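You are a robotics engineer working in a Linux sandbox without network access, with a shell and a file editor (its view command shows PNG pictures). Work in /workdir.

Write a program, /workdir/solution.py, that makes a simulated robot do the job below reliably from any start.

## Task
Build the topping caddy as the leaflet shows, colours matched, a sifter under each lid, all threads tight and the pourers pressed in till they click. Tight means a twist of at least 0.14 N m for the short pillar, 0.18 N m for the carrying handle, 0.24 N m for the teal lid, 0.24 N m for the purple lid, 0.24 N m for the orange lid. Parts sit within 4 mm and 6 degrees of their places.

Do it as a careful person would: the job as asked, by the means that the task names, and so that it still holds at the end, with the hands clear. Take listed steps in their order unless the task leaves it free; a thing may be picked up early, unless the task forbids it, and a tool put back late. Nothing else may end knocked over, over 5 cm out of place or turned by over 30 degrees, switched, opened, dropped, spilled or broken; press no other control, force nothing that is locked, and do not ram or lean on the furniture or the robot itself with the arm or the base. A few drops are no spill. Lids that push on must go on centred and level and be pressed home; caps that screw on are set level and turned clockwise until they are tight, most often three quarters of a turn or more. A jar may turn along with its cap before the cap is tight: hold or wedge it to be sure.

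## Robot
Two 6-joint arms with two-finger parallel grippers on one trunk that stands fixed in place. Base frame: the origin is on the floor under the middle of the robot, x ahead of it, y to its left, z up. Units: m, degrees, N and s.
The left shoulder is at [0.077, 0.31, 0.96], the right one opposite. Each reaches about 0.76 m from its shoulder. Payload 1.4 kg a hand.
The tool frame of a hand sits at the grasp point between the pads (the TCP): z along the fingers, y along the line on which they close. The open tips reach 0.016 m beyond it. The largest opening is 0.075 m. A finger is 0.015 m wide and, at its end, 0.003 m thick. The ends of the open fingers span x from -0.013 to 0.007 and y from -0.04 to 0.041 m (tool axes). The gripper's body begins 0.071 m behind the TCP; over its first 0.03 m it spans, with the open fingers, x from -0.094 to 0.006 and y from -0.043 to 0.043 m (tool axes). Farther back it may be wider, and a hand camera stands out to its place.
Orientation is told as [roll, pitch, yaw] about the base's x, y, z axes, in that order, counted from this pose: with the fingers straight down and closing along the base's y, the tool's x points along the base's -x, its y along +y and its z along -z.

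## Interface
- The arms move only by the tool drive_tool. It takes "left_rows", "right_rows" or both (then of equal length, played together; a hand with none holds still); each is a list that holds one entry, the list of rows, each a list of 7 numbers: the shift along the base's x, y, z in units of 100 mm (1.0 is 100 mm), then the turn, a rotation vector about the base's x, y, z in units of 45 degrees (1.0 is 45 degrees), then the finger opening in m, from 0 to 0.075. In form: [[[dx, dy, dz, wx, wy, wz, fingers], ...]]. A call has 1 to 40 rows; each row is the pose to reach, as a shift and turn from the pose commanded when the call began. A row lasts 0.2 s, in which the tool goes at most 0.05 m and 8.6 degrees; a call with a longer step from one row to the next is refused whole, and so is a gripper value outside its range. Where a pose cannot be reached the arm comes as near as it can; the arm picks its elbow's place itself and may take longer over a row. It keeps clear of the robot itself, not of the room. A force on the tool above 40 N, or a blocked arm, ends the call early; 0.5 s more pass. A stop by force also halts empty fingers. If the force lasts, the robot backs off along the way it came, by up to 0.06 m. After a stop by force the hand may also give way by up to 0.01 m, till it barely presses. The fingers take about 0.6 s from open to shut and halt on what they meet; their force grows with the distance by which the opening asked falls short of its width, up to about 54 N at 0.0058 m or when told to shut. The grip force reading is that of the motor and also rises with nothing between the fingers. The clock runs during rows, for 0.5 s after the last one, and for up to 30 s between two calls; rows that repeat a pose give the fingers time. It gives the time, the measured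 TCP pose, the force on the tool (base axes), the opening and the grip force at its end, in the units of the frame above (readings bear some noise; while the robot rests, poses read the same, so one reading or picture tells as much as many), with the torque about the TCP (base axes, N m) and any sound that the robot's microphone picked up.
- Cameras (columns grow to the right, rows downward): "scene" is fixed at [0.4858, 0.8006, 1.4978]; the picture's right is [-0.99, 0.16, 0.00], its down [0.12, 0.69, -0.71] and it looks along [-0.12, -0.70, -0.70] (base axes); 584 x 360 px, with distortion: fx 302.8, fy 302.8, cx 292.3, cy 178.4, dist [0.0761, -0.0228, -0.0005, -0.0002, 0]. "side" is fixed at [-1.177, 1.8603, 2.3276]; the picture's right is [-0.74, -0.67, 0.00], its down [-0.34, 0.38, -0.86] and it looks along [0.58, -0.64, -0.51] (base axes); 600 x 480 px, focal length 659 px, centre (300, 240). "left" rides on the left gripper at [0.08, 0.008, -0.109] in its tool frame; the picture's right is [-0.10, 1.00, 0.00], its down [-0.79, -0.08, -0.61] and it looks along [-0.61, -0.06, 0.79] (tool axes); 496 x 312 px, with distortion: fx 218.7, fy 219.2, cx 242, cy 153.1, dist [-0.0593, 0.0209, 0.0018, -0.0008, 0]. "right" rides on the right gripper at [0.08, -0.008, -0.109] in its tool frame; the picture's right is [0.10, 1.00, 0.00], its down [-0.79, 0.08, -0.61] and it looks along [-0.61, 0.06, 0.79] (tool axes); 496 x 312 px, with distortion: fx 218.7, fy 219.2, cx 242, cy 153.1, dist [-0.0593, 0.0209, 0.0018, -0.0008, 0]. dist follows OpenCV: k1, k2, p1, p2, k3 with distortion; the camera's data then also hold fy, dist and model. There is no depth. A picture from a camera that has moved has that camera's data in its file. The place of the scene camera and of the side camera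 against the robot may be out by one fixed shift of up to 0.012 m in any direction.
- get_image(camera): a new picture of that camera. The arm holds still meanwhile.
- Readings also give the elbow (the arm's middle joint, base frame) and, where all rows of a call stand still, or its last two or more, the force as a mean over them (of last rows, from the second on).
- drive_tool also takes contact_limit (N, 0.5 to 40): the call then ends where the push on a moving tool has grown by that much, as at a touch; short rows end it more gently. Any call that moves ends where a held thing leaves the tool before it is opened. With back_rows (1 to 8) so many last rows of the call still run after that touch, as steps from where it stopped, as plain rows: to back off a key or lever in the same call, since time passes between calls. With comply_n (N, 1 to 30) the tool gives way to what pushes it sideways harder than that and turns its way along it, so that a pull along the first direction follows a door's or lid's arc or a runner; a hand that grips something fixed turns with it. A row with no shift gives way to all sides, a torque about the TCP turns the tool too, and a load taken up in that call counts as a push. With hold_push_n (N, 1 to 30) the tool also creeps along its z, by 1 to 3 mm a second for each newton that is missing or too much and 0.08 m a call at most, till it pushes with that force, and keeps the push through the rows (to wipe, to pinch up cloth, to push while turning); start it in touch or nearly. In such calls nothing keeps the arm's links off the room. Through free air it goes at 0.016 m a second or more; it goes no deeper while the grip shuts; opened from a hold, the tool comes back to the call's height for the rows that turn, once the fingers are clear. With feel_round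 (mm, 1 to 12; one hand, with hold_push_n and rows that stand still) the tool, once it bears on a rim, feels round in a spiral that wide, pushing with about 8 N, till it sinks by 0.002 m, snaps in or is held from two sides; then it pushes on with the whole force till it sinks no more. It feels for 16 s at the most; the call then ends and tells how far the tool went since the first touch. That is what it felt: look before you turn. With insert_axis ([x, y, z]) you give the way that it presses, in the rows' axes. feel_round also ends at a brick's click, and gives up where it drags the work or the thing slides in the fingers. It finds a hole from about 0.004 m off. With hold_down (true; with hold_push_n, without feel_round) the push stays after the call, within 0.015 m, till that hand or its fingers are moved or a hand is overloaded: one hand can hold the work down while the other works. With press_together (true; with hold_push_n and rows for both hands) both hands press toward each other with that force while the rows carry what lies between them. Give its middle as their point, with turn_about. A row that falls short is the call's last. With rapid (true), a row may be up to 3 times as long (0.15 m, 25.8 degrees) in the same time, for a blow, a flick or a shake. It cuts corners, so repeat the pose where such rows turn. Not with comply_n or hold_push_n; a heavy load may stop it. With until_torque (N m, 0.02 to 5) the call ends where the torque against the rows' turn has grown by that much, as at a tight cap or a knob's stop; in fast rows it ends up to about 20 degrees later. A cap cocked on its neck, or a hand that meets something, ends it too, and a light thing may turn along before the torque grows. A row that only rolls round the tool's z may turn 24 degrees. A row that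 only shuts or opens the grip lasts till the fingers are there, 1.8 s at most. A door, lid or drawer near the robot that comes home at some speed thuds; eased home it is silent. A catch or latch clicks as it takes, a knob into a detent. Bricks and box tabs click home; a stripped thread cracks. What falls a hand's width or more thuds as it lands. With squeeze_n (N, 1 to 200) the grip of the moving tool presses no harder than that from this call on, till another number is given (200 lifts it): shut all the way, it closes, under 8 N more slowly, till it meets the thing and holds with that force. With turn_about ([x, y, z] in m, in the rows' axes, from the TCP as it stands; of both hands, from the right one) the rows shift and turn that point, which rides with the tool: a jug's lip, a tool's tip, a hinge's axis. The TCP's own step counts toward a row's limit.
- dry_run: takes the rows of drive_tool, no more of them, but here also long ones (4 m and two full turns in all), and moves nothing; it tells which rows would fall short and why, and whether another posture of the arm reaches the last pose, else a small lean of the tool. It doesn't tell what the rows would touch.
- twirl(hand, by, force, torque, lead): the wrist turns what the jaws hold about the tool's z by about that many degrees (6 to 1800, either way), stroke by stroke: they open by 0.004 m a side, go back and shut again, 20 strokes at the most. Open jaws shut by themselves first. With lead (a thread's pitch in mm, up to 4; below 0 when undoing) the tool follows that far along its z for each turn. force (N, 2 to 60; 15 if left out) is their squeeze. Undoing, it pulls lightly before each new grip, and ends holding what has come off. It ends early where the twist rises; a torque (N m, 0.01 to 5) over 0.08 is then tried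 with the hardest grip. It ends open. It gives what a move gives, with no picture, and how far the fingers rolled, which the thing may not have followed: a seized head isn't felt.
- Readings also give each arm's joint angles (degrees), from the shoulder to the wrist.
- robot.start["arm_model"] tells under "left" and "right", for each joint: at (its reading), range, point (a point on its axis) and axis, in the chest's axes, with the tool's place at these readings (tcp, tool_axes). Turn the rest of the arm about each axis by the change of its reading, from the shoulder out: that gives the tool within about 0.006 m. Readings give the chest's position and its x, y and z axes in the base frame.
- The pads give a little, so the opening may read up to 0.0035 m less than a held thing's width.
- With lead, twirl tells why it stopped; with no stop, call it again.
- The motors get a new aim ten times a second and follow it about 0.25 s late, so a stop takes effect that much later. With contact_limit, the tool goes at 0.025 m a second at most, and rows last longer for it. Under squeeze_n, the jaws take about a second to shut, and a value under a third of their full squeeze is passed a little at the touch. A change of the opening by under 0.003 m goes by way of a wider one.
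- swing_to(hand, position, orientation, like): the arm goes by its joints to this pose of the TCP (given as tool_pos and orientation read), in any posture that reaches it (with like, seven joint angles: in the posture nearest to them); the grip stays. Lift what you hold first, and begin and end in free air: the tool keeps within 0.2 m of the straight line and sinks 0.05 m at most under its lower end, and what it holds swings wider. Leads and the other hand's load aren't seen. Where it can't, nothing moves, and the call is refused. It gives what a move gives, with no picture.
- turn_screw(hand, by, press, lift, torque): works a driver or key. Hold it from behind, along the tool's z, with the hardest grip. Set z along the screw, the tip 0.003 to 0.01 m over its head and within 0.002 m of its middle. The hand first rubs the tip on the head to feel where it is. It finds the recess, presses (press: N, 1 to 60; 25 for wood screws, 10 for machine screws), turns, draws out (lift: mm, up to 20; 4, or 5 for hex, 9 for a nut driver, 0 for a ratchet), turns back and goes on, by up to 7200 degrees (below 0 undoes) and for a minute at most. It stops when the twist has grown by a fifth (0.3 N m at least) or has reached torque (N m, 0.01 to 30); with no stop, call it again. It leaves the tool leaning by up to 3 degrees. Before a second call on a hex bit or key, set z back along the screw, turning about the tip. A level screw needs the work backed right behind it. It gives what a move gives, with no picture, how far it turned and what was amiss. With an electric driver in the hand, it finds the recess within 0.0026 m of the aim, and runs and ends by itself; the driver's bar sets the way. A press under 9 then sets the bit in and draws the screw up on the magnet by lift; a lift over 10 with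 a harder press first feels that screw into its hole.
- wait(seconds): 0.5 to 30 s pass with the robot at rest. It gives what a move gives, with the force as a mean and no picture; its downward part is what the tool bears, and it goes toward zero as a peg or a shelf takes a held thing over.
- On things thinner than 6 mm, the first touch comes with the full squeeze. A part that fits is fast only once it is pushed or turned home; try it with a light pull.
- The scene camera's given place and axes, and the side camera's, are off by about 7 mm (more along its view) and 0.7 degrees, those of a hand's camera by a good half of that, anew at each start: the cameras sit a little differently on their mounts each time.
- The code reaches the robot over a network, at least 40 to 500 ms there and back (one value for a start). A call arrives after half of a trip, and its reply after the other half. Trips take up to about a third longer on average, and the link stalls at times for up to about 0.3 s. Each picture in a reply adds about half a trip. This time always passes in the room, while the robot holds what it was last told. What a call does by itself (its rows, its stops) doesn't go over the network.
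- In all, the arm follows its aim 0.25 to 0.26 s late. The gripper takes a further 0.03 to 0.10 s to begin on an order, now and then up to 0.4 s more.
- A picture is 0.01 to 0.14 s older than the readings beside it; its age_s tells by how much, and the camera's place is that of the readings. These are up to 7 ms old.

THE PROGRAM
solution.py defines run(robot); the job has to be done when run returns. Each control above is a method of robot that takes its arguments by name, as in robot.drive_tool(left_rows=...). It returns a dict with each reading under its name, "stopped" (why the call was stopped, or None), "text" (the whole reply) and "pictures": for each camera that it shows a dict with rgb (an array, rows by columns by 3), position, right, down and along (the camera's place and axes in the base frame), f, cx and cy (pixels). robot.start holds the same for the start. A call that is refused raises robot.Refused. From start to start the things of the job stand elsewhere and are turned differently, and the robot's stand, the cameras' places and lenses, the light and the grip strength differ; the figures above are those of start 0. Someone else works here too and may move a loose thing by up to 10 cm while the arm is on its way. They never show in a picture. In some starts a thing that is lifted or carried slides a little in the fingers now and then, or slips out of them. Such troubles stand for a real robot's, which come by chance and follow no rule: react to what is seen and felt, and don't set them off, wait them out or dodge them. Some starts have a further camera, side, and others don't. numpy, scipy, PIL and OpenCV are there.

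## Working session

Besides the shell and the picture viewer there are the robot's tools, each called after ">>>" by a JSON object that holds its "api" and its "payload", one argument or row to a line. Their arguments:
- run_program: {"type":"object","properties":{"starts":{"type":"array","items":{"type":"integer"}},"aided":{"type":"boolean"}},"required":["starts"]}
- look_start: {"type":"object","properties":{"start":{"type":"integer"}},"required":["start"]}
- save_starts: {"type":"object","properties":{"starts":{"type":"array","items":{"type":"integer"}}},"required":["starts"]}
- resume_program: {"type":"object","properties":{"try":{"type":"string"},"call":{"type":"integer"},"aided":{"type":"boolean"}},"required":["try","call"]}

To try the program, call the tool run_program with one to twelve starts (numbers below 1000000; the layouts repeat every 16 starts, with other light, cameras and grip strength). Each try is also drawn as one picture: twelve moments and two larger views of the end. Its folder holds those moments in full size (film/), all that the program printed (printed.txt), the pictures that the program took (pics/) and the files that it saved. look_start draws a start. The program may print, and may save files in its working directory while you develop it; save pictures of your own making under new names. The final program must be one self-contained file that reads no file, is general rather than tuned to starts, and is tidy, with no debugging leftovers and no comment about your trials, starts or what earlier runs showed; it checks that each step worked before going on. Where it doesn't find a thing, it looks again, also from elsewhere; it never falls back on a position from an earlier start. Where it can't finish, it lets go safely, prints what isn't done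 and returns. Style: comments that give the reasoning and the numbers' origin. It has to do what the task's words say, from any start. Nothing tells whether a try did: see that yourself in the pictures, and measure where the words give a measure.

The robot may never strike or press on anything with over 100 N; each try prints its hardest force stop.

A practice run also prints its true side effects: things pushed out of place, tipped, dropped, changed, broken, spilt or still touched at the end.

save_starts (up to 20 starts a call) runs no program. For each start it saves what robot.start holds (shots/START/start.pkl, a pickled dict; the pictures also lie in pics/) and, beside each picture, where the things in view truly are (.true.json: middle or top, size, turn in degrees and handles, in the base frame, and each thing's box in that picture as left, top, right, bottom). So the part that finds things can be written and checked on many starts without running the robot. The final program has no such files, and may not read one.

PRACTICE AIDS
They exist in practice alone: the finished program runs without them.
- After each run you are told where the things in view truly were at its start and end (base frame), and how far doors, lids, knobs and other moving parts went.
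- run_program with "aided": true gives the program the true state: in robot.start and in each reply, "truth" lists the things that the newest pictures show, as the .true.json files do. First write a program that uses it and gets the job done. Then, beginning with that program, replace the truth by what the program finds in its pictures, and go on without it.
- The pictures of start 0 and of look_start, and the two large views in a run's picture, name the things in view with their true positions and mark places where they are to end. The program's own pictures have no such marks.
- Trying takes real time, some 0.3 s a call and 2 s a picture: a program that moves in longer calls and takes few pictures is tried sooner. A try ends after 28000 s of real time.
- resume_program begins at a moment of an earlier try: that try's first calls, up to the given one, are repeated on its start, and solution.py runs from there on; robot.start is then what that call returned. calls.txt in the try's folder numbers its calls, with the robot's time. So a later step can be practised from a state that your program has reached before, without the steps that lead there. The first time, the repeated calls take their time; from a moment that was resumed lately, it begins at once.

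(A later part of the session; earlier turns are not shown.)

```bash
cd /workdir; cat src/e_view.py src/f_bench.py
```

```text
# -------------------------------------------------------------------- vision

# Hue (degrees), its tolerance and the least saturation of each paint, after white balance.
PAINTS = {'yellow': (44.5, 7, 0.50), 'red': (5, 9, 0.50), 'green': (97, 25, 0.30), 'orange': (23, 7, 0.58),
          'purple': (292, 25, 0.28), 'teal': (181, 20, 0.32), 'wood': (30, 7, 0.28), 'rim': (30, 9, 0.28)}
HOLE = MATERIALS.index('hole')


def ramp(x, zero, one):
    return np.clip((x - zero) / (one - zero), 0, 1)


def sample(image, uv):
    """Bilinear values of an image at pixel positions of shape (m, n, 2)."""
    pieces = np.array_split(uv.astype(np.float32), uv.shape[1] // 30000 + 1, 1)     # remap's size limit
    return np.hstack([cv2.remap(image, p, None, cv2.INTER_LINEAR, borderMode=cv2.BORDER_REPLICATE) for p in pieces])


class Fit:
    """A model laid on a picture: how it had to be nudged, and how much of its outline agreed."""

    def __init__(self, nudge=None, before=None, after=None, matched=0, shown=0):
        self.nudge, self.before, self.after, self.matched, self.shown = nudge, before, after, matched, shown
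        self.share = matched / max(shown, 1)

    def surprise(self):
        """The nudge, in standard deviations of what was expected."""
        return np.sqrt(self.nudge @ np.linalg.solve(self.before, self.nudge))


class View:
    """One picture, with the means to fit the parts' outlines to it."""

    def __init__(self, picture, camera, whites):
        self.camera = camera
        self.focal = np.array([picture['f'], picture['fy']])
        self.centre = np.array([picture['cx'], picture['cy']])
        self.lens = np.array(picture['dist'], float)
        rgb = picture['rgb'].astype(np.float32)
        self.size = np.array(rgb.shape[1::-1])
        # The bright, pale pixels are mostly the white bench. `whites` gathers them over a camera's pictures.
        value = rgb.max(2)
        pale = (rgb.min(2) > 0.7 * value) & (value > np.percentile(value, 75))
        if pale.mean() > 0.05 or not whites:
            whites.append(np.median(rgb[pale], 0))
        self.rgb = rgb / np.median(whites, 0).astype(np.float32)
        self.soft = cv2.GaussianBlur(self.rgb, (0, 0), 1.2)
        self.hsv = cv2.split(cv2.cvtColor(cv2.GaussianBlur(self.rgb, (0, 0), 0.6), cv2.COLOR_RGB2HSV))
        # How much darker a pixel is than what lies round it, where that is so in every direction.
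        grey = np.log(cv2.GaussianBlur(self.rgb.mean(2), (0, 0), 1.0) + 0.05)
        self.dip = np.min([cv2.morphologyEx(grey, cv2.MORPH_BLACKHAT, k.astype(np.uint8))
                           for k in (np.ones((1, 11)), np.ones((11, 1)), np.eye(9), np.eye(9)[::-1])], 0)
        self.maps = {}

    def likeness(self, material):
        """For each pixel, from 0 to 1, how well it could be that material."""
        if material not in self.maps:
            hue, saturation, value = self.hsv
            if material in PAINTS:
                middle, tolerance, least = PAINTS[material]
                like = ramp(np.abs(wrap(hue - middle, 360)), 1.6 * tolerance, 0.7 * tolerance)
                like *= ramp(saturation, least - 0.12, least) * ramp(value, 0.05, 0.12)
                if material == 'wood':
                    like *= ramp(saturation, 0.68, 0.56)
            elif material == 'steel':
                like = ramp(saturation, 0.5, 0.3) * ramp(value, 0.3, 0.45)
            elif material == 'hole':
                like = ramp(self.dip, 0.01, 0.08) * ramp(cv2.GaussianBlur(saturation, (0, 0), 2), 0.45, 0.3)
            else:
                like = ramp(saturation, 0.4, 0.25) * ramp(value, 0.62, 0.45)
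            self.maps[material] = like.astype(np.float32)
        return self.maps[material]

    def like_at(self, material, uv):
        like = np.zeros(uv.shape[:2], np.float32)
        for m in np.unique(material):
            like[material == m] = sample(self.likeness(MATERIALS[m]), uv[material == m])
        return like

    def pixels(self, P):
        """Where points in the room (..., 3) show, and which of them are in the picture."""
        C = self.camera.world()
        Q = (P - C[:3, 3]) @ C[:3, :3]
        xy = Q[..., :2] / np.maximum(Q[..., 2:], 1e-3)
        r2 = np.minimum((xy ** 2).sum(-1, keepdims=True), 4)
        k1, k2, p1, p2, k3 = self.lens
        gain, tangential = 1 + r2 * (k1 + r2 * (k2 + r2 * k3)), np.array([p2, p1])
        uv = self.centre + self.focal * (xy * (gain + 2 * xy @ tangential[:, None]) + tangential * r2)
        return uv, (Q[..., 2] > 0.02) & (r2[..., 0] < 4) & ((uv > 3) & (uv < self.size - 4)).all(-1)

    def project(self, P):
        """As `pixels`, with the derivatives of the pixels by the points in between."""
        uv, inside = self.pixels(P)
        return uv, np.stack([self.pixels(P + 1e-5 * axis)[0] - uv for axis in (X, Y, Z)], 2) / 1e-5, inside

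    def rays(self, step):
        """A grid of pixels and their directions in the room."""
        uv = np.mgrid[2:self.size[0] - 2:step, 2:self.size[1] - 2:step].reshape(2, -1).T.astype(float)
        xy = cv2.undistortPoints((uv - self.centre)[:, None] / self.focal, np.eye(3), self.lens)[:, 0]
        return uv, unit(np.c_[xy, np.ones(len(xy))]) @ self.camera.world()[:3, :3].T

    def edge_score(self, at, normal, material):
        """From 0 to 1, how well the pixels `at` (n, m, 2) could be the edge of that material (n)."""
        inner, outer = at - 2 * normal, at + 2 * normal
        contrast = np.linalg.norm(sample(self.soft, inner) - sample(self.soft, outer), axis=2)
        score = contrast / (contrast + 0.15) * self.like_at(material, inner)
        if (material == HOLE).any():
            score[material == HOLE] = 3 * sample(self.likeness('hole'), at[material == HOLE])
        return score * ((at > 0) & (at < self.size)).all(2)

    def guesses(self, shape, foot, free, screens):
        """Rough poses, best first, at which a part could stand. `free` tells where there is room for it."""
        eye = self.camera.world()[:3, 3]
        uv, rays = self.rays(5 if shape.radius > 0.1 else 1 if shape is SIFTER else 2)
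        P = eye + rays * (foot + shape.anchor - eye[2]) / np.minimum(rays[:, 2:], -0.2)
        like = self.likeness(shape.material)
        if shape.material == 'steel':       # as pale as the bench, but not as even
            like = like * (cv2.blur(np.abs(cv2.Laplacian(self.soft[..., 1], -1)), (9, 9)) > 0.004)
        near = np.linalg.norm(P - eye, axis=1) < 0.25 + 5 * shape.size       # farther off it is too small to be sure of
        keep = near & (rays[:, 2] < -0.3) & (sample(like if shape is SIFTER else cv2.blur(like, (5, 5)), uv[None])[0] > 0.4)
        keep[keep] = free(P[keep]) & ~hidden(screens, eye, P[keep])
        P = P[keep] - Z * shape.anchor
        if not len(P):
            return []
        score, yaw = (self.probe_scores if shape.probes else self.round_scores)(shape, P)
        found = []
        while len(found) < 4 and score.max() > (0.55 if shape.probes else 0.2):
            i = np.argmax(score)
            found.append(upright(P[i], yaw[i]))
            score[np.linalg.norm(P - P[i], axis=1) < min(0.8 * shape.radius, 0.03)] = 0
        return found

    def probe_scores(self, shape, P):
        """Scores each place by the colours at the shape's probes, for the best of all turns."""
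        yaws = np.arange(0, shape.symmetry, 7.5 * DEG)
        score = np.zeros((len(yaws), len(P)))
        for point, material, wanted in shape.probes:
            uv, inside = self.pixels(P + np.array([rot(Z * a) @ point for a in yaws])[:, None])
            score += inside * (1 - np.abs(wanted - sample(self.likeness(material), uv))) / len(shape.probes)
        return score.max(0), yaws[score.argmax(0)]

    def round_scores(self, shape, P):
        """Scores each place by the outline, which for a round part depends on the distance alone."""
        eye = self.camera.world()[:3, 3]
        far, yaw = np.hypot(*(P - eye)[:, :2].T), np.arctan2(*(P - eye)[:, 1::-1].T)
        score, ring = np.zeros(len(P)), np.round(far / 0.04)
        for r in np.unique(ring):
            i = ring == r
            edges = shape.edges(np.array([-far[i].mean(), 0, eye[2] - P[0, 2]]))
            points, _, outward, material = (a[::len(a) // 36 + 1] for a in edges)
            if not len(points):
                continue
            c, s = np.cos(yaw[i])[:, None], np.sin(yaw[i])[:, None]
            at, beyond = (self.pixels(P[i] + Q[:, None, :1] * (c * X + s * Y) + Q[:, None, 1:2] * (c * Y - s * X)
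                                      + Q[:, None, 2:] * Z)[0] for Q in (points, points + 1e-3 * outward))
            score[i] = self.edge_score(at, unit(beyond - at), material).mean(0)
        return score, yaw

    def outline(self, edges, T, screens):
        """The visible edge samples of a model at pose T: pixels, normals, motion per nudge, materials."""
        P, tangent, outward, material = edges(apply(inverse(T), self.camera.world()[:3, 3]))
        P = apply(T, P)
        uv, slope, keep = self.project(P)
        keep[keep] = ~hidden(screens, self.camera.world()[:3, 3], P[keep])
        along = np.einsum('nij,nj->ni', slope, tangent @ T[:3, :3].T)
        # Samples that crowd closer than 2.5 pixels would only repeat each other.
        density = np.minimum(1, np.linalg.norm(along, axis=1) * EDGE_STEP / 2.5)
        keep &= np.diff(np.floor(np.cumsum(density)), prepend=0) > 0
        P, uv, slope, along, outward = P[keep], uv[keep], slope[keep], unit(along[keep]), outward[keep]
        normal = along[:, ::-1] * [1, -1]
        normal *= np.sign(np.einsum('ni,nij,nj->n', normal, slope, outward @ T[:3, :3].T))[:, None]
        motion = np.concatenate([slope, np.cross((P - T[:3, 3])[:, None], slope)], 2)
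        self.points = apply(inverse(T), P), tangent[keep]  # DEV
        return uv, normal, motion, material[keep]

    def search(self, outline, cov):
        """The likeliest nudge within `cov`, by random trials that close in on the best so far."""
        pick = slice(None, None, len(outline[0]) // 120 + 1)
        uv, normal, motion, material = (a[pick] for a in outline)
        root = np.linalg.cholesky(cov)
        random = np.random.default_rng(0)
        best = np.zeros(6)
        for count, width in ((1500, 1.3), (400, 0.6), (300, 0.35), (200, 0.2), (200, 0.1)):
            trials = best + width * random.normal(size=(count, 6)) * (np.arange(count) > 0)[:, None]
            at = uv[:, None] + np.einsum('nij,mj->nmi', motion @ root, trials)
            score = self.edge_score(at, normal[:, None], material).mean(0)
            best = trials[np.argmax(score - 0.002 * (trials ** 2).sum(1))]
        return root @ best

    def edge_offsets(self, outline, reach):
        """For each sample, how far along its normal the picture's edge lies, and how clear that is."""
        uv, normal, _, material = outline
        s = np.arange(-reach - 2.5, reach + 2.6, 0.5)
        at = uv[:, None] + s[:, None] * normal[:, None]
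        along = normal[:, None, ::-1] * [1, -1]
        colours = sum(sample(self.rgb, at + k * along) for k in (-0.8, 0, 0.8)) / 3
        step = np.linalg.norm(colours[:, 4:] - colours[:, :-4], axis=2)[:, 2:-2]
        like, dots = self.like_at(material, at[:, 1:-9]), material == HOLE
        if dots.any():      # for these it is the darkest place that counts
            dark = -cv2.GaussianBlur(colours[dots].mean(2), (0, 0), 2, sigmaY=0.01)[:, 4:-4]
            step[dots], like[dots] = 0.3 + dark - dark.min(1, keepdims=True), sample(self.likeness('hole'), at[dots, 5:-5])
        before, here, after = step[:, :-2], step[:, 1:-1], step[:, 2:]
        s = s[5:-5]
        clear = (here >= before) & (here > after) & (here > 0.035)
        clear = clear * here / (here + 0.12) * like
        i, k = np.arange(len(uv)), np.argmax(clear * np.exp(-0.5 * (1.3 * s / reach) ** 2), 1)
        peak = 0.5 * (before - after)[i, k] / np.minimum((before - 2 * here + after)[i, k], -1e-6)
        return s[k] + 0.5 * np.clip(peak, -1, 1), clear[i, k]

    def bias(self, T, size):
        """Shading and rounded corners bias any one view. An outline is off by a quarter pixel, and the model
        by 0.3 mm; the distance, which follows from the size in the picture, suffers most (6 mm for a lid)."""
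        ray = T[:3, 3] - self.camera.world()[:3, 3]
        across = 0.001 * length(ray)
        scale = (0.3 * MM + across) / size * (1 + (40 * MM / size) ** 2)
        cov = np.diag(np.square([across] * 3 + [scale / 2] * 3))
        cov[:3, :3] += np.outer(ray, ray) * scale ** 2
        return cov

    def fit(self, edges, size, T, cov, screens):
        """Lays a model on the picture. T is where it is expected, `cov` how far that may be off."""
        cov = cov + self.bias(T, size)
        outline = self.outline(edges, T, screens)
        if len(outline[0]) < 10:
            return Fit()
        across = np.einsum('ni,nij->nj', outline[1], outline[2])
        d = np.zeros(7)     # the nudge, and a swelling of the whole outline in pixels
        if np.sqrt(((across @ cov) * across).sum(1).mean()) > 1.2:
            d[:6] = self.search(outline, cov)
        prior = np.linalg.inv(np.pad(cov, (0, 1)) + np.diag([0] * 6 + [0.15 ** 2]))
        for reach in (4, 2.5, 2):
            outline = self.outline(edges, nudged(T, d), screens)
            if len(outline[0]) < 10:
                return Fit()
            offset, clear = self.edge_offsets(outline, reach)
            A = np.c_[np.einsum('ni,nij->nj', outline[1], outline[2]), np.ones(len(offset))]
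            target = offset + A[:, :6] @ d[:6]
            for scale in (reach / 2, reach / 3, reach / 4, reach / 4):
                weight = clear / (1 + ((target - A @ d) / scale) ** 2) ** 2 / 0.3 ** 2
                information = prior + (A.T * weight) @ A
                d = np.linalg.solve(information, (A.T * weight) @ target)
        matched = (np.abs(target - A @ d) < 1) & (clear > 0.12)
        if (outline[3] == HOLE).sum() >= 16:    # the dots are sure, while the steel's outline comes and goes
            matched = matched[outline[3] == HOLE]
        return Fit(d[:6], cov, np.linalg.inv(information)[:6, :6], int(matched.sum()), len(matched))


def hidden(screens, eye, P):
    """Which points lie behind one of the screens: (solid, inverse pose, centre, size, margin)."""
    out = np.zeros(len(P), bool)
    ray = P - eye
    for solid, back, centre, size, margin in screens:
        t = np.clip(ray @ (centre - eye) / (ray ** 2).sum(1), 0, 1)
        near = ~out & (((eye + t[:, None] * ray - centre) ** 2).sum(1) < (size + margin) ** 2)
        if near.any():
            out[near] = solid.hides(apply(back, eye), apply(back, P[near]), margin)
    return out



# --------------------------------------------------------------------- bench

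RACK_FLOOR = TABLE + 6 * MM
RACK = Shape('rack', 140, 20, None, 0, [box((-136, 136), (-21, 21), (0, 20))], 180)
LEAFLET = Hull([(x, y, z) for y in (40, 600) for x, z in ((735, 740), (1000, 740), (885, 1040), (1000, 1040))], 100)
LOOSE = spread(25, 0.3, 0.2, 12)    # a part at rest whose place is not known yet


class Bench:
    """What is known of the parts and the arms, kept up to date by looking."""

    def __init__(self, robot):
        self.robot, self.belief = robot, Belief()
        self.arms = self.left, self.right = [Arm(self.belief, side, robot.start) for side in ('left', 'right')]

        def parts(kind, colours, shape, foot=TABLE):
            return {c: Part(self.belief, f'{c} {kind}', shape(c), foot) for c in colours}

        self.base, self.plate = Part(self.belief, 'base', BASE), Part(self.belief, 'plate', PLATE)
        self.pillar, self.handle = Part(self.belief, 'pillar', PILLAR), Part(self.belief, 'handle', HANDLE, RACK_FLOOR)
        self.cruets, self.pourers = parts('cruet', OILS, cruet_shape), parts('pourer', OILS, pourer_shape, RACK_FLOOR)
        self.shakers, self.lids = parts('shaker', SPICES, shaker_shape), parts('lid', SPICES, lid_shape)
        self.sifters = [Part(self.belief, f'sifter {i}', SIFTER) for i in (1, 2, 3)]
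        self.rack = Part(self.belief, 'rack', RACK)
        self.trial = Frame(self.belief, None, pose(), np.zeros(6))
        # Large and clear things come first: once found, they cannot be mistaken for the others.
        self.parts = [self.base, self.plate, *self.cruets.values(), *self.shakers.values(), self.handle,
                      *self.lids.values(), *self.pourers.values(), *self.sifters, self.pillar]

    def other(self, arm):
        return self.right if arm is self.left else self.left

    def things(self):
        return [p for p in self.parts + [self.rack] if p.bottom().known]

    def family(self, part):
        """A part and all that is built on it."""
        return [part] + [p for child in self.parts if child.parent is part for p in self.family(child)]

    def missing(self):
        return [p for p in self.parts if not p.known]

    def covariance(self, frame, other):
        J = frame.relative_jacobian(other)
        return J @ self.belief.cov @ J.T

    def screens(self, arm):
        """All that may hide something from this arm's camera, by its owner."""
        def screen(solid, T, margin):
            return solid, inverse(T), apply(T, solid.centre), solid.size, margin

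        screens = {p: [screen(p.shape, p.world(), 0.7 * MM)] for p in self.things()}
        for hand in self.arms:
            margin = (1.5 if hand is arm else 4) * MM
            screens[hand] = [screen(s, hand.world() @ T, margin) for s, T in hand_solids(hand.side, hand.width)
                             if hand is not arm or s is not CAMERA_HULL]
        return screens

    def snap(self, arm):
        picture = self.robot.get_image(camera=arm.side)['pictures'][arm.side]
        arm.note_picture(picture)
        view = View(picture, arm.camera, arm.whites)
        view.screens = self.screens(arm)
        return view

    def lay_on(self, view, part):
        """Fits a part's outline to the picture, without believing it yet."""
        screens = [s for owner, group in view.screens.items() if owner is not part for s in group]
        return view.fit(part.shape.edges, part.shape.size, part.world(), self.covariance(part, view.camera), screens)

    def believe(self, view, frame, fit):
        self.belief.correct(frame.relative_jacobian(view.camera), fit.before, fit.nudge, fit.after)
        view.screens = self.screens(view.camera.parent)

    def measure_mount(self, arm, view):
        """The fingers are a known shape at a known place, so they tell how the camera sits."""
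        edges = finger_edges(arm.width)
        fit = view.fit(lambda eye: edges, 0.1, arm.world(), self.covariance(arm, arm.camera), [])
        if fit.share > 0.6:
            self.believe(view, arm, fit)

    def measure(self, view, part):
        """True if the part is where it was expected, False if it is not, None if the picture cannot tell."""
        fit, enough = self.lay_on(view, part), part.shape.sure - 0.15
        if fit.share > enough and fit.surprise() < 5 and length(fit.nudge[3:5]) > 1.5 * DEG:
            # The filter is linear: after a large step it must start again from where it has got to.
            self.believe(view, part, Fit(fit.nudge, fit.before, fit.before))
            fit = self.lay_on(view, part)
        self.note('measure', view, part, fit)  # DEV
        if fit.shown < 15:
            return None
        if fit.share > enough and fit.surprise() < 5:
            self.believe(view, part, fit)
            return True
        return False if fit.share < enough - 0.15 or fit.surprise() >= 5 else None

    def free_for(self, part):
        """A test of which places on the bench have room for this part."""
        others = [(p.shape, inverse(p.world())) for p in self.things()
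                  if p is not part and p.parent is None and (p is not self.rack or part.foot == TABLE)]

        def free(P):
            ok = (P[:, 0] > 0.27) & (P[:, 0] < 0.81) & (np.abs(P[:, 1]) < 0.65) & (LEAFLET.distance(P) > 20 * MM)
            for shape, back in others:
                ok &= shape.footprint(apply(back, P)) > min(part.shape.radius, 0.08) - 8 * MM
            return ok
        return free

    def find(self, view, part):
        """Searches the whole picture for a part that stands somewhere on the bench."""
        shape, best = part.shape, None
        screens = [s for owner, group in view.screens.items() if owner is not part for s in group]
        turns = (-20 * DEG, 0, 20 * DEG) if shape is PILLAR else (0,)
        for guess in view.guesses(shape, part.foot, self.free_for(part), screens):
            # The guess is a place in the picture, so it is the camera's height and tilt that are in doubt.
            self.trial.put(None, guess, LOOSE)
            cov = self.covariance(self.trial, view.camera)
            ray = unit(guess[:3, 3] + Z * shape.anchor - view.camera.world()[:3, 3])
            H = np.c_[np.eye(3) - np.outer(ray, ray), np.zeros((3, 3))]
            cov -= cov @ H.T @ np.linalg.solve(H @ cov @ H.T + (0.002 + shape.radius / 25) ** 2 * np.eye(3), H @ cov)
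            for turn in turns:
                T = turned(guess, guess[:3, 3], Z * turn)
                fit = view.fit(shape.edges, shape.size, T, cov, screens)
                whole = len(view.outline(shape.edges, T, [])[0])
                self.note('guess', view, part, fit, T)  # DEV
                if (fit.share > shape.sure and fit.matched > max(20, 0 if shape is SIFTER else 0.4 * whole)
                        and (not best or fit.share > best[0].share)):
                    best = fit, T
        if best:
            part.put(None, best[1], LOOSE)
            part.sightings, part.misses = 1, 0
            self.believe_found(view, part, best[0])
        return bool(best)

    def place_rack(self):
        """The rack is fixed, and runs under the four parts that stand in it."""
        racked = [self.handle, *self.pourers.values()]
        if not self.rack.known and all(p.known and p.sightings > 1 for p in racked):
            P = np.array([p.world()[:3, 3] for p in racked])
            run = np.linalg.svd(P - P.mean(0))[2][0]
            self.rack.put(None, upright(np.r_[P.mean(0)[:2], TABLE], np.arctan2(run[1], run[0])), np.zeros(6))
            self.rack.known = True

    def believe_found(self, view, part, fit):
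        """The fit began from a narrower guess than the filter's: only what the picture added counts."""
        added = np.linalg.inv(fit.after) - np.linalg.inv(fit.before)
        before = self.covariance(part, view.camera) + view.bias(part.world(), part.shape.size)
        after = np.linalg.inv(np.linalg.inv(before) + added)
        part.known = True
        self.believe(view, part, Fit(after @ np.linalg.solve(fit.after, fit.nudge), before, after))

    def lookalikes(self, part):
        """The larger parts of which a piece could be taken for this one."""
        larger = [self.base] + [jars[c] for jars, tops in ((self.cruets, self.pourers), (self.shakers, self.lids))
                                for c in tops if tops[c] is part]
        return [p for p in larger if p is not part]

    def look(self, arm, chief=()):
        """Takes a picture and brings all in it up to date. Gives what `measure` told of each part.
        The `chief` parts come last, when the others have told where the camera is."""
        view = self.snap(arm)
        if not arm.held and np.trace(self.covariance(arm, arm.camera)[:3, :3]) > (0.3 * MM) ** 2:
            self.measure_mount(arm, view)
        seen = {}
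        for part in sorted((p for p in self.parts if p.bottom().known), key=lambda p: p in chief):
            if part in chief or view.pixels(part.middle())[1] and length(part.middle() - view.camera.world()[:3, 3]) < 0.5:
                seen[part] = self.measure(view, part)
        for part, verdict in seen.items():
            verdict = any(seen.get(p) for p in self.family(part)) or verdict
            if verdict is not None:
                part.sightings, part.misses = part.sightings + verdict, 0 if verdict else part.misses + 1
            if part.parent is None and part.misses > min(part.sightings - 1, 2):
                part.known = False      # it was moved, or something else was taken for it
        for part in self.missing():
            if all(p.known for p in self.lookalikes(part)) and self.find(view, part):
                seen[part] = True
        self.place_rack()
        self.note('look', view, seen)  # DEV
        return seen

    def note(self, *what):  # DEV
        pass  # DEV
```

```bash
cd /workdir; cat src/g_motion.py
```

```text
# -------------------------------------------------------------------- motion

MARGIN = 18 * MM            # kept on free moves: the arm trails its rows and cuts their corners
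ROW = 0.2                   # seconds that a row lasts
FAR = 40 * MM               # clearances beyond this are not worked out
SWEEP = np.array([0.5, 0.45, 0.4, 0.25, 0.2, 0.14])     # m that the hand moves per radian of each joint
LINKS = [(1, 2, 0.040), (2, 3, 0.038), (3, 4, 0.042)]   # from joint, to joint, half thickness
SHELF = box((-150, 150), (-500, 500), (700, 915), 100)     # the arms stand on it


class Trouble(Exception):
    """A step did not go as it should."""


class NoWay(Trouble):
    """An arm cannot get there."""


def ease(n):
    """n fractions up to 1 that start and end gently."""
    t = np.arange(1, n + 1) / n
    return (t + t * t * (3 - 2 * t)) / 2


def between(A, B, fractions):
    d = difference(B, A)
    return np.array([nudged(A, d * t) for t in fractions])


class Mover(Bench):
    """Moves the arms by their true poses, round all that is known to be in the way."""

    snaps = 0       # how many the microphone has picked up

    def call(self, control, **arguments):
        try:
            reply = getattr(self.robot, control)(**arguments)
        except self.robot.Refused as refusal:
            raise Trouble(f'the robot refused a move: {refusal}') from None
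        for arm in self.arms:
            arm.read(reply)
        self.snaps += any(line.startswith('heard') and 'snap' in line for line in reply['text'].split('\n'))
        return reply

    def clearance(self, arm, q, width=None, ignore=(), support=None):
        """For postures q (n, 6), the least distance of arm, hand and load from all else.
        The fingertips may come close to `support`, on which the part that they are to hold stands."""
        T, joints = arm.chain(np.asarray(q))
        groups = [apply(place, solid.skin) for solid, place in hand_solids(arm.side, arm.aim if width is None else width)]
        tips = (0, len(FINGER_HULLS)) if support else ()
        things = [p for p in self.things() if p not in ignore]
        groups += [apply(inverse(arm.world()) @ p.world(), p.shape.skin) for p in things if p.carrier() is arm]
        things = [p for p in things if p.carrier() is not arm]
        obstacles = [(p.shape, p.world()) for p in things]
        other = self.other(arm)
        if other not in ignore:
            obstacles += [(solid, other.world() @ place) for solid, place in hand_solids(other.side, other.width)]
        obstacles += [(SHELF, pose())] + [(LEAFLET, pose())] * (LEAFLET not in ignore)
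        # As long as a part is not found, it may stand anywhere.
        floor = max([TABLE] + [p.world()[2, 3] + p.shape.height if p.parent else p.foot + p.shape.height
                               for p in self.parts if not p.bottom().known])
        least = np.full(len(T), FAR)
        centres = np.array([apply(place, solid.centre) for solid, place in obstacles])
        sizes = np.array([solid.size for solid, _ in obstacles])
        for k, P in enumerate(groups):
            if k not in tips:
                least = np.minimum(least, (T[:, 2, :3] @ P.T).min(1) + T[:, 2, 3] - floor)
            middle = P.mean(0)
            reach = np.linalg.norm(P - middle, axis=1).max()
            near = np.linalg.norm((T[:, :3, :3] @ middle + T[:, :3, 3])[:, None] - centres, axis=2) - sizes - reach < FAR
            if k in tips and support in things:
                near[:, things.index(support)] = False
            for j in np.flatnonzero(near.any(0)):
                solid, place = obstacles[j]
                i = np.flatnonzero(near[:, j])
                M = inverse(place) @ T[i]
                i, M = (a[solid.distance(M[:, :3, :3] @ middle + M[:, :3, 3]) - reach < least[i]] for a in (i, M))
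                if len(i):
                    Q = P @ M[:, :3, :3].transpose(0, 2, 1) + M[:, None, :3, 3]
                    least[i] = np.minimum(least[i], solid.distance(Q.reshape(-1, 3)).reshape(len(i), -1).min(1))
        balls, radii = link_balls(joints)
        for solid, place in obstacles[:-2]:
            gap = solid.distance(apply(inverse(place), balls.reshape(-1, 3))).reshape(len(T), -1) - radii
            least = np.minimum(least, gap.min(1))
        if other not in ignore:
            theirs = link_balls(other.chain(other.posture())[1])[0]
            mine = np.concatenate([balls, (T @ [-0.044, 0, -0.09, 1])[:, None, :3]], 1)
            least = np.minimum(least, np.linalg.norm(mine[:, :, None] - theirs, axis=3).min((1, 2)) - 0.11)
        return least

    def route(self, arm, goal, ignore, margin):
        """Postures to pass on the way to `goal`: the shortest safe way over some raised and drawn-back ones."""
        ends = np.array([arm.posture(), goal])
        spare = np.minimum(self.clearance(arm, ends, ignore=ignore), margin)
        slack = np.clip(spare / 4, 1.5 * MM, 4 * MM)
        stops = np.array([shifted(T, up * Z - back * unit((T[:3, 3] - arm.shoulder) * [1, 1, 0]))
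                          for T in arm.chain(np.vstack([ends, ends.mean(0)]))[0]
                          for up in (0, 0.03, 0.06, 0.1, 0.15, 0.21, 0.28) for back in (0, 0.04, 0.09, 0.16) if up or back])
        q = arm.solve(stops)
        q = np.vstack([ends, q[arm.room(q) > 2 * DEG]])
        cost = np.linalg.norm((q[:, None] - q) * SWEEP, axis=2)
        cost = cost + 0.02 * (cost > 0)
        checked = set()
        for _ in range(250):
            distance, before = dijkstra(cost, indices=1, return_predecessors=True)
            if np.isinf(distance[0]):
                break
            way = [0]
            while way[-1] != 1:
                way.append(before[way[-1]])
            for a, b in zip(way, way[1:]):
                if (a, b) not in checked:
                    n = int(cost[a, b] / 0.012) + 2
                    along = q[a] + np.linspace(0, 1, n)[:, None] * (q[b] - q[a])
                    # Near its ends a way may be as tight as they are.
                    gone = np.linalg.norm((along[:, None] - ends) * SWEEP, axis=2)
                    need = np.minimum(margin, (spare - slack + 0.06 * gone).min(1))
                    tight = self.clearance(arm, along, ignore=ignore) < need
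                    if tight.any():
                        cost[a, b] = cost[b, a] = 0
                        for node, bad in ((a, tight[0]), (b, tight[-1])):
                            if bad:
                                cost[node], cost[:, node] = 0, 0
                        break
                    checked.add((a, b))
            else:
                return list(q[way])
        return []

    def drive(self, arm, postures, widths=None, wrench=None, **options):
        """Sends true postures as rows. Without a `wrench` to exert the hand is in free air, and its sag is learned."""
        reply = self.send(arm, arm.commands(np.asarray(postures), np.zeros(6) if wrench is None else wrench), widths, **options)
        if wrench is None and not reply['stopped']:
            # A move ends half a millimetre off at random, so only part of a small miss is put down to sag.
            miss = arm.strain()
            arm.sag = arm.sag + miss - 0.5 * np.clip(miss, -0.25 * DEG, 0.25 * DEG)
        return reply

    def glide(self, arm, T, speed=0.06, **options):
        """A straight move to the tool pose T, at about `speed` (m/s)."""
        d = difference(T, arm.world())
        n = int(max(length(d[:3]), 0.12 * length(d[3:])) / (speed * ROW)) + 1
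        return self.drive(arm, arm.solve(between(arm.world(), T, np.r_[ease(n), 1])), **options)

    def settle(self, arm, T, tolerance=1.2 * MM):
        """Brings the tool to T in free air. Friction leaves each move a little short, so it takes a few."""
        for _ in range(3):
            d = difference(T, arm.world())
            self.note('settle', arm, d)  # DEV
            if length(d[:3]) < tolerance and length(d[3:]) < tolerance / 0.1:
                break
            self.glide(arm, T)

    def send(self, arm, commands, widths=None, **options):
        """Sends commanded poses as rows; a step too long for one row is split."""
        rows, last = [], arm.command
        for T, width in zip(commands, np.broadcast_to(arm.aim if widths is None else widths, len(commands))):
            d = difference(T, last)
            n = int(max(length(d[:3]) / 0.048, length(d[3:]) / (8.4 * DEG))) + 1
            rows += [(S, width) for S in between(last, T, np.arange(1, n + 1) / n)]
            last = T
        while rows:
            steps = np.array([difference(T, arm.command) for T, _ in rows[:40]])
            # Far round, the rotation vectors of two rows may differ by more than a row may turn.
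            n = 1 + int(np.cumprod(np.linalg.norm(np.diff(steps[:, 3:], axis=0), axis=1) < 8.55 * DEG).sum())
            (poses, widths), rows = zip(*rows[:n]), rows[n:]
            numbers = np.c_[steps[:n] / np.repeat([0.1, 45 * DEG], 3), widths]
            reply = self.call('drive_tool', **{arm.side + '_rows': [numbers.round(6).tolist()]}, **options)
            arm.command, arm.aim = poses[-1], widths[-1]
            self.note('drive', arm, reply)  # DEV
            if reply['stopped']:
                arm.command, arm.sense = arm.reading, np.zeros(6)
                break
            if 'approached as far as the arm can' in reply['text']:      # the robot kept clear of itself
                arm.command = arm.commands(arm.posture()[None], np.zeros(6))[0]
                raise NoWay(f'the {arm.side} arm fell short of its aim')
            arm.note_way(poses)
        self.check_grips()
        return reply

    def check_grips(self):
        """Fingers that have closed in have lost their part, which is then sought below them."""
        for arm in self.arms:
            part = arm.held
            if part and arm.width < arm.pinch - 6 * MM:
                arm.held, arm.load, part.seat, part.known = None, 0.0, None, False
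                part.put(None, upright(np.r_[part.middle()[:2], TABLE]), LOOSE)
                raise Trouble(f'the {part.name} slipped out of the fingers')

    def travel(self, arm, T, width=None, ignore=(), shoo=True):
        """A free move to the tool pose T. With `shoo`, an idle other arm that bars the way is parked."""
        goal = arm.solve(T)
        if arm.room(goal) < 0:
            raise NoWay(f'out of the {arm.side} arm\'s reach')
        if width is not None:
            arm.aim = width
        way = self.route(arm, goal, ignore, MARGIN)
        if not way and shoo and not self.other(arm).held:
            self.park(self.other(arm), shoo=False)
            way = self.route(arm, goal, ignore, MARGIN)
        pace = 1 if way else 0.5        # a narrow way is taken slowly
        way = way or self.route(arm, goal, ignore, MARGIN / 2)
        if not way:
            raise NoWay(f'no safe way for the {arm.side} arm')
        postures = []
        for a, b in zip(way, way[1:]):
            d = difference(*arm.chain(np.array([a, b]))[0])
            n = int(max(length(d[:3]) / 0.028, length(d[3:]) / (6 * DEG)) / pace) + 2
            postures += list(a + ease(n)[:, None] * (b - a))
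        reply = self.drive(arm, postures + postures[-1:])
        if reply['stopped']:
            raise Trouble(f'the {arm.side} arm was stopped on its way: {reply["stopped"]}')

    def vantage(self, arm, point, far=0.28, heading=0.0, elevation=55 * DEG, ignore=(), radius=0.0):
        """A safe pose with a clear view of a point and of `radius` to each side of it, as near as may be to the
        wishes. Headings count from the arm's own."""
        options, costs = [], []
        for d, turn, lean, angle in product((0.16, 0.2, 0.24, 0.28, 0.33, 0.39), np.arange(-90, 91, 15) * DEG,
                                            np.arange(-10, 61, 10) * DEG, (13 * DEG, 20 * DEG)):
            # The camera sees past the fingers from 2 to 30 degrees ahead of the tool's z.
            T = hand_pose(point, arm.bearing(point) + turn, lean)
            options.append(shifted(T, -T[:3, :3] @ (arm.mount[:3, 3] + d * np.array([-np.sin(angle), 0, np.cos(angle)]))))
            costs.append(((d - far) / 0.05) ** 2 + (wrap(turn - heading, np.pi) / 0.35) ** 2 + ((np.pi / 2 - lean - angle - elevation) / 0.2) ** 2
                         + (angle < 15 * DEG))
        options = np.array(options)[np.argsort(costs)]
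        q = arm.solve(options)
        options, q = (a[arm.room(q) > 4 * DEG] for a in (options, q))
        screens = [s for owner, group in self.screens(arm).items() if owner is not arm and owner not in ignore for s in group]
        for i in range(0, len(q), 20):
            for T, gap in zip(options[i:i + 20], self.clearance(arm, q[i:i + 20])):
                points = point + np.outer([-radius, 0, radius], T[:3, 1])
                if gap > MARGIN + 5 * MM and not hidden(screens, (T @ arm.mount)[:3, 3], points).any():
                    return T
        raise NoWay(f'the {arm.side} camera cannot get a view')

    def look_at(self, arm, point, *wishes, **more):
        self.travel(arm, self.vantage(arm, np.asarray(point), *wishes, **more))
        return self.look(arm)

    def park(self, arm, shoo=True):
        """Draws a hand back to its own side, above the bench's edge."""
        T = hand_pose([0.29, 0.40 * arm.sign, 0.97], 0.3 * arm.sign, 10 * DEG)
        if length(T[:3, 3] - arm.world()[:3, 3]) > 0.02:
            self.travel(arm, T, shoo=shoo)


def link_balls(joints):
    """An arm's links as rows of balls: their centres (..., n, 3) and radii."""
    t = np.linspace(0, 1, 6)[:, None]
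    return (np.concatenate([joints[..., a, None, :] * (1 - t) + joints[..., b, None, :] * t for a, b, _ in LINKS], -2),
            np.repeat([radius for _, _, radius in LINKS], len(t)))
```

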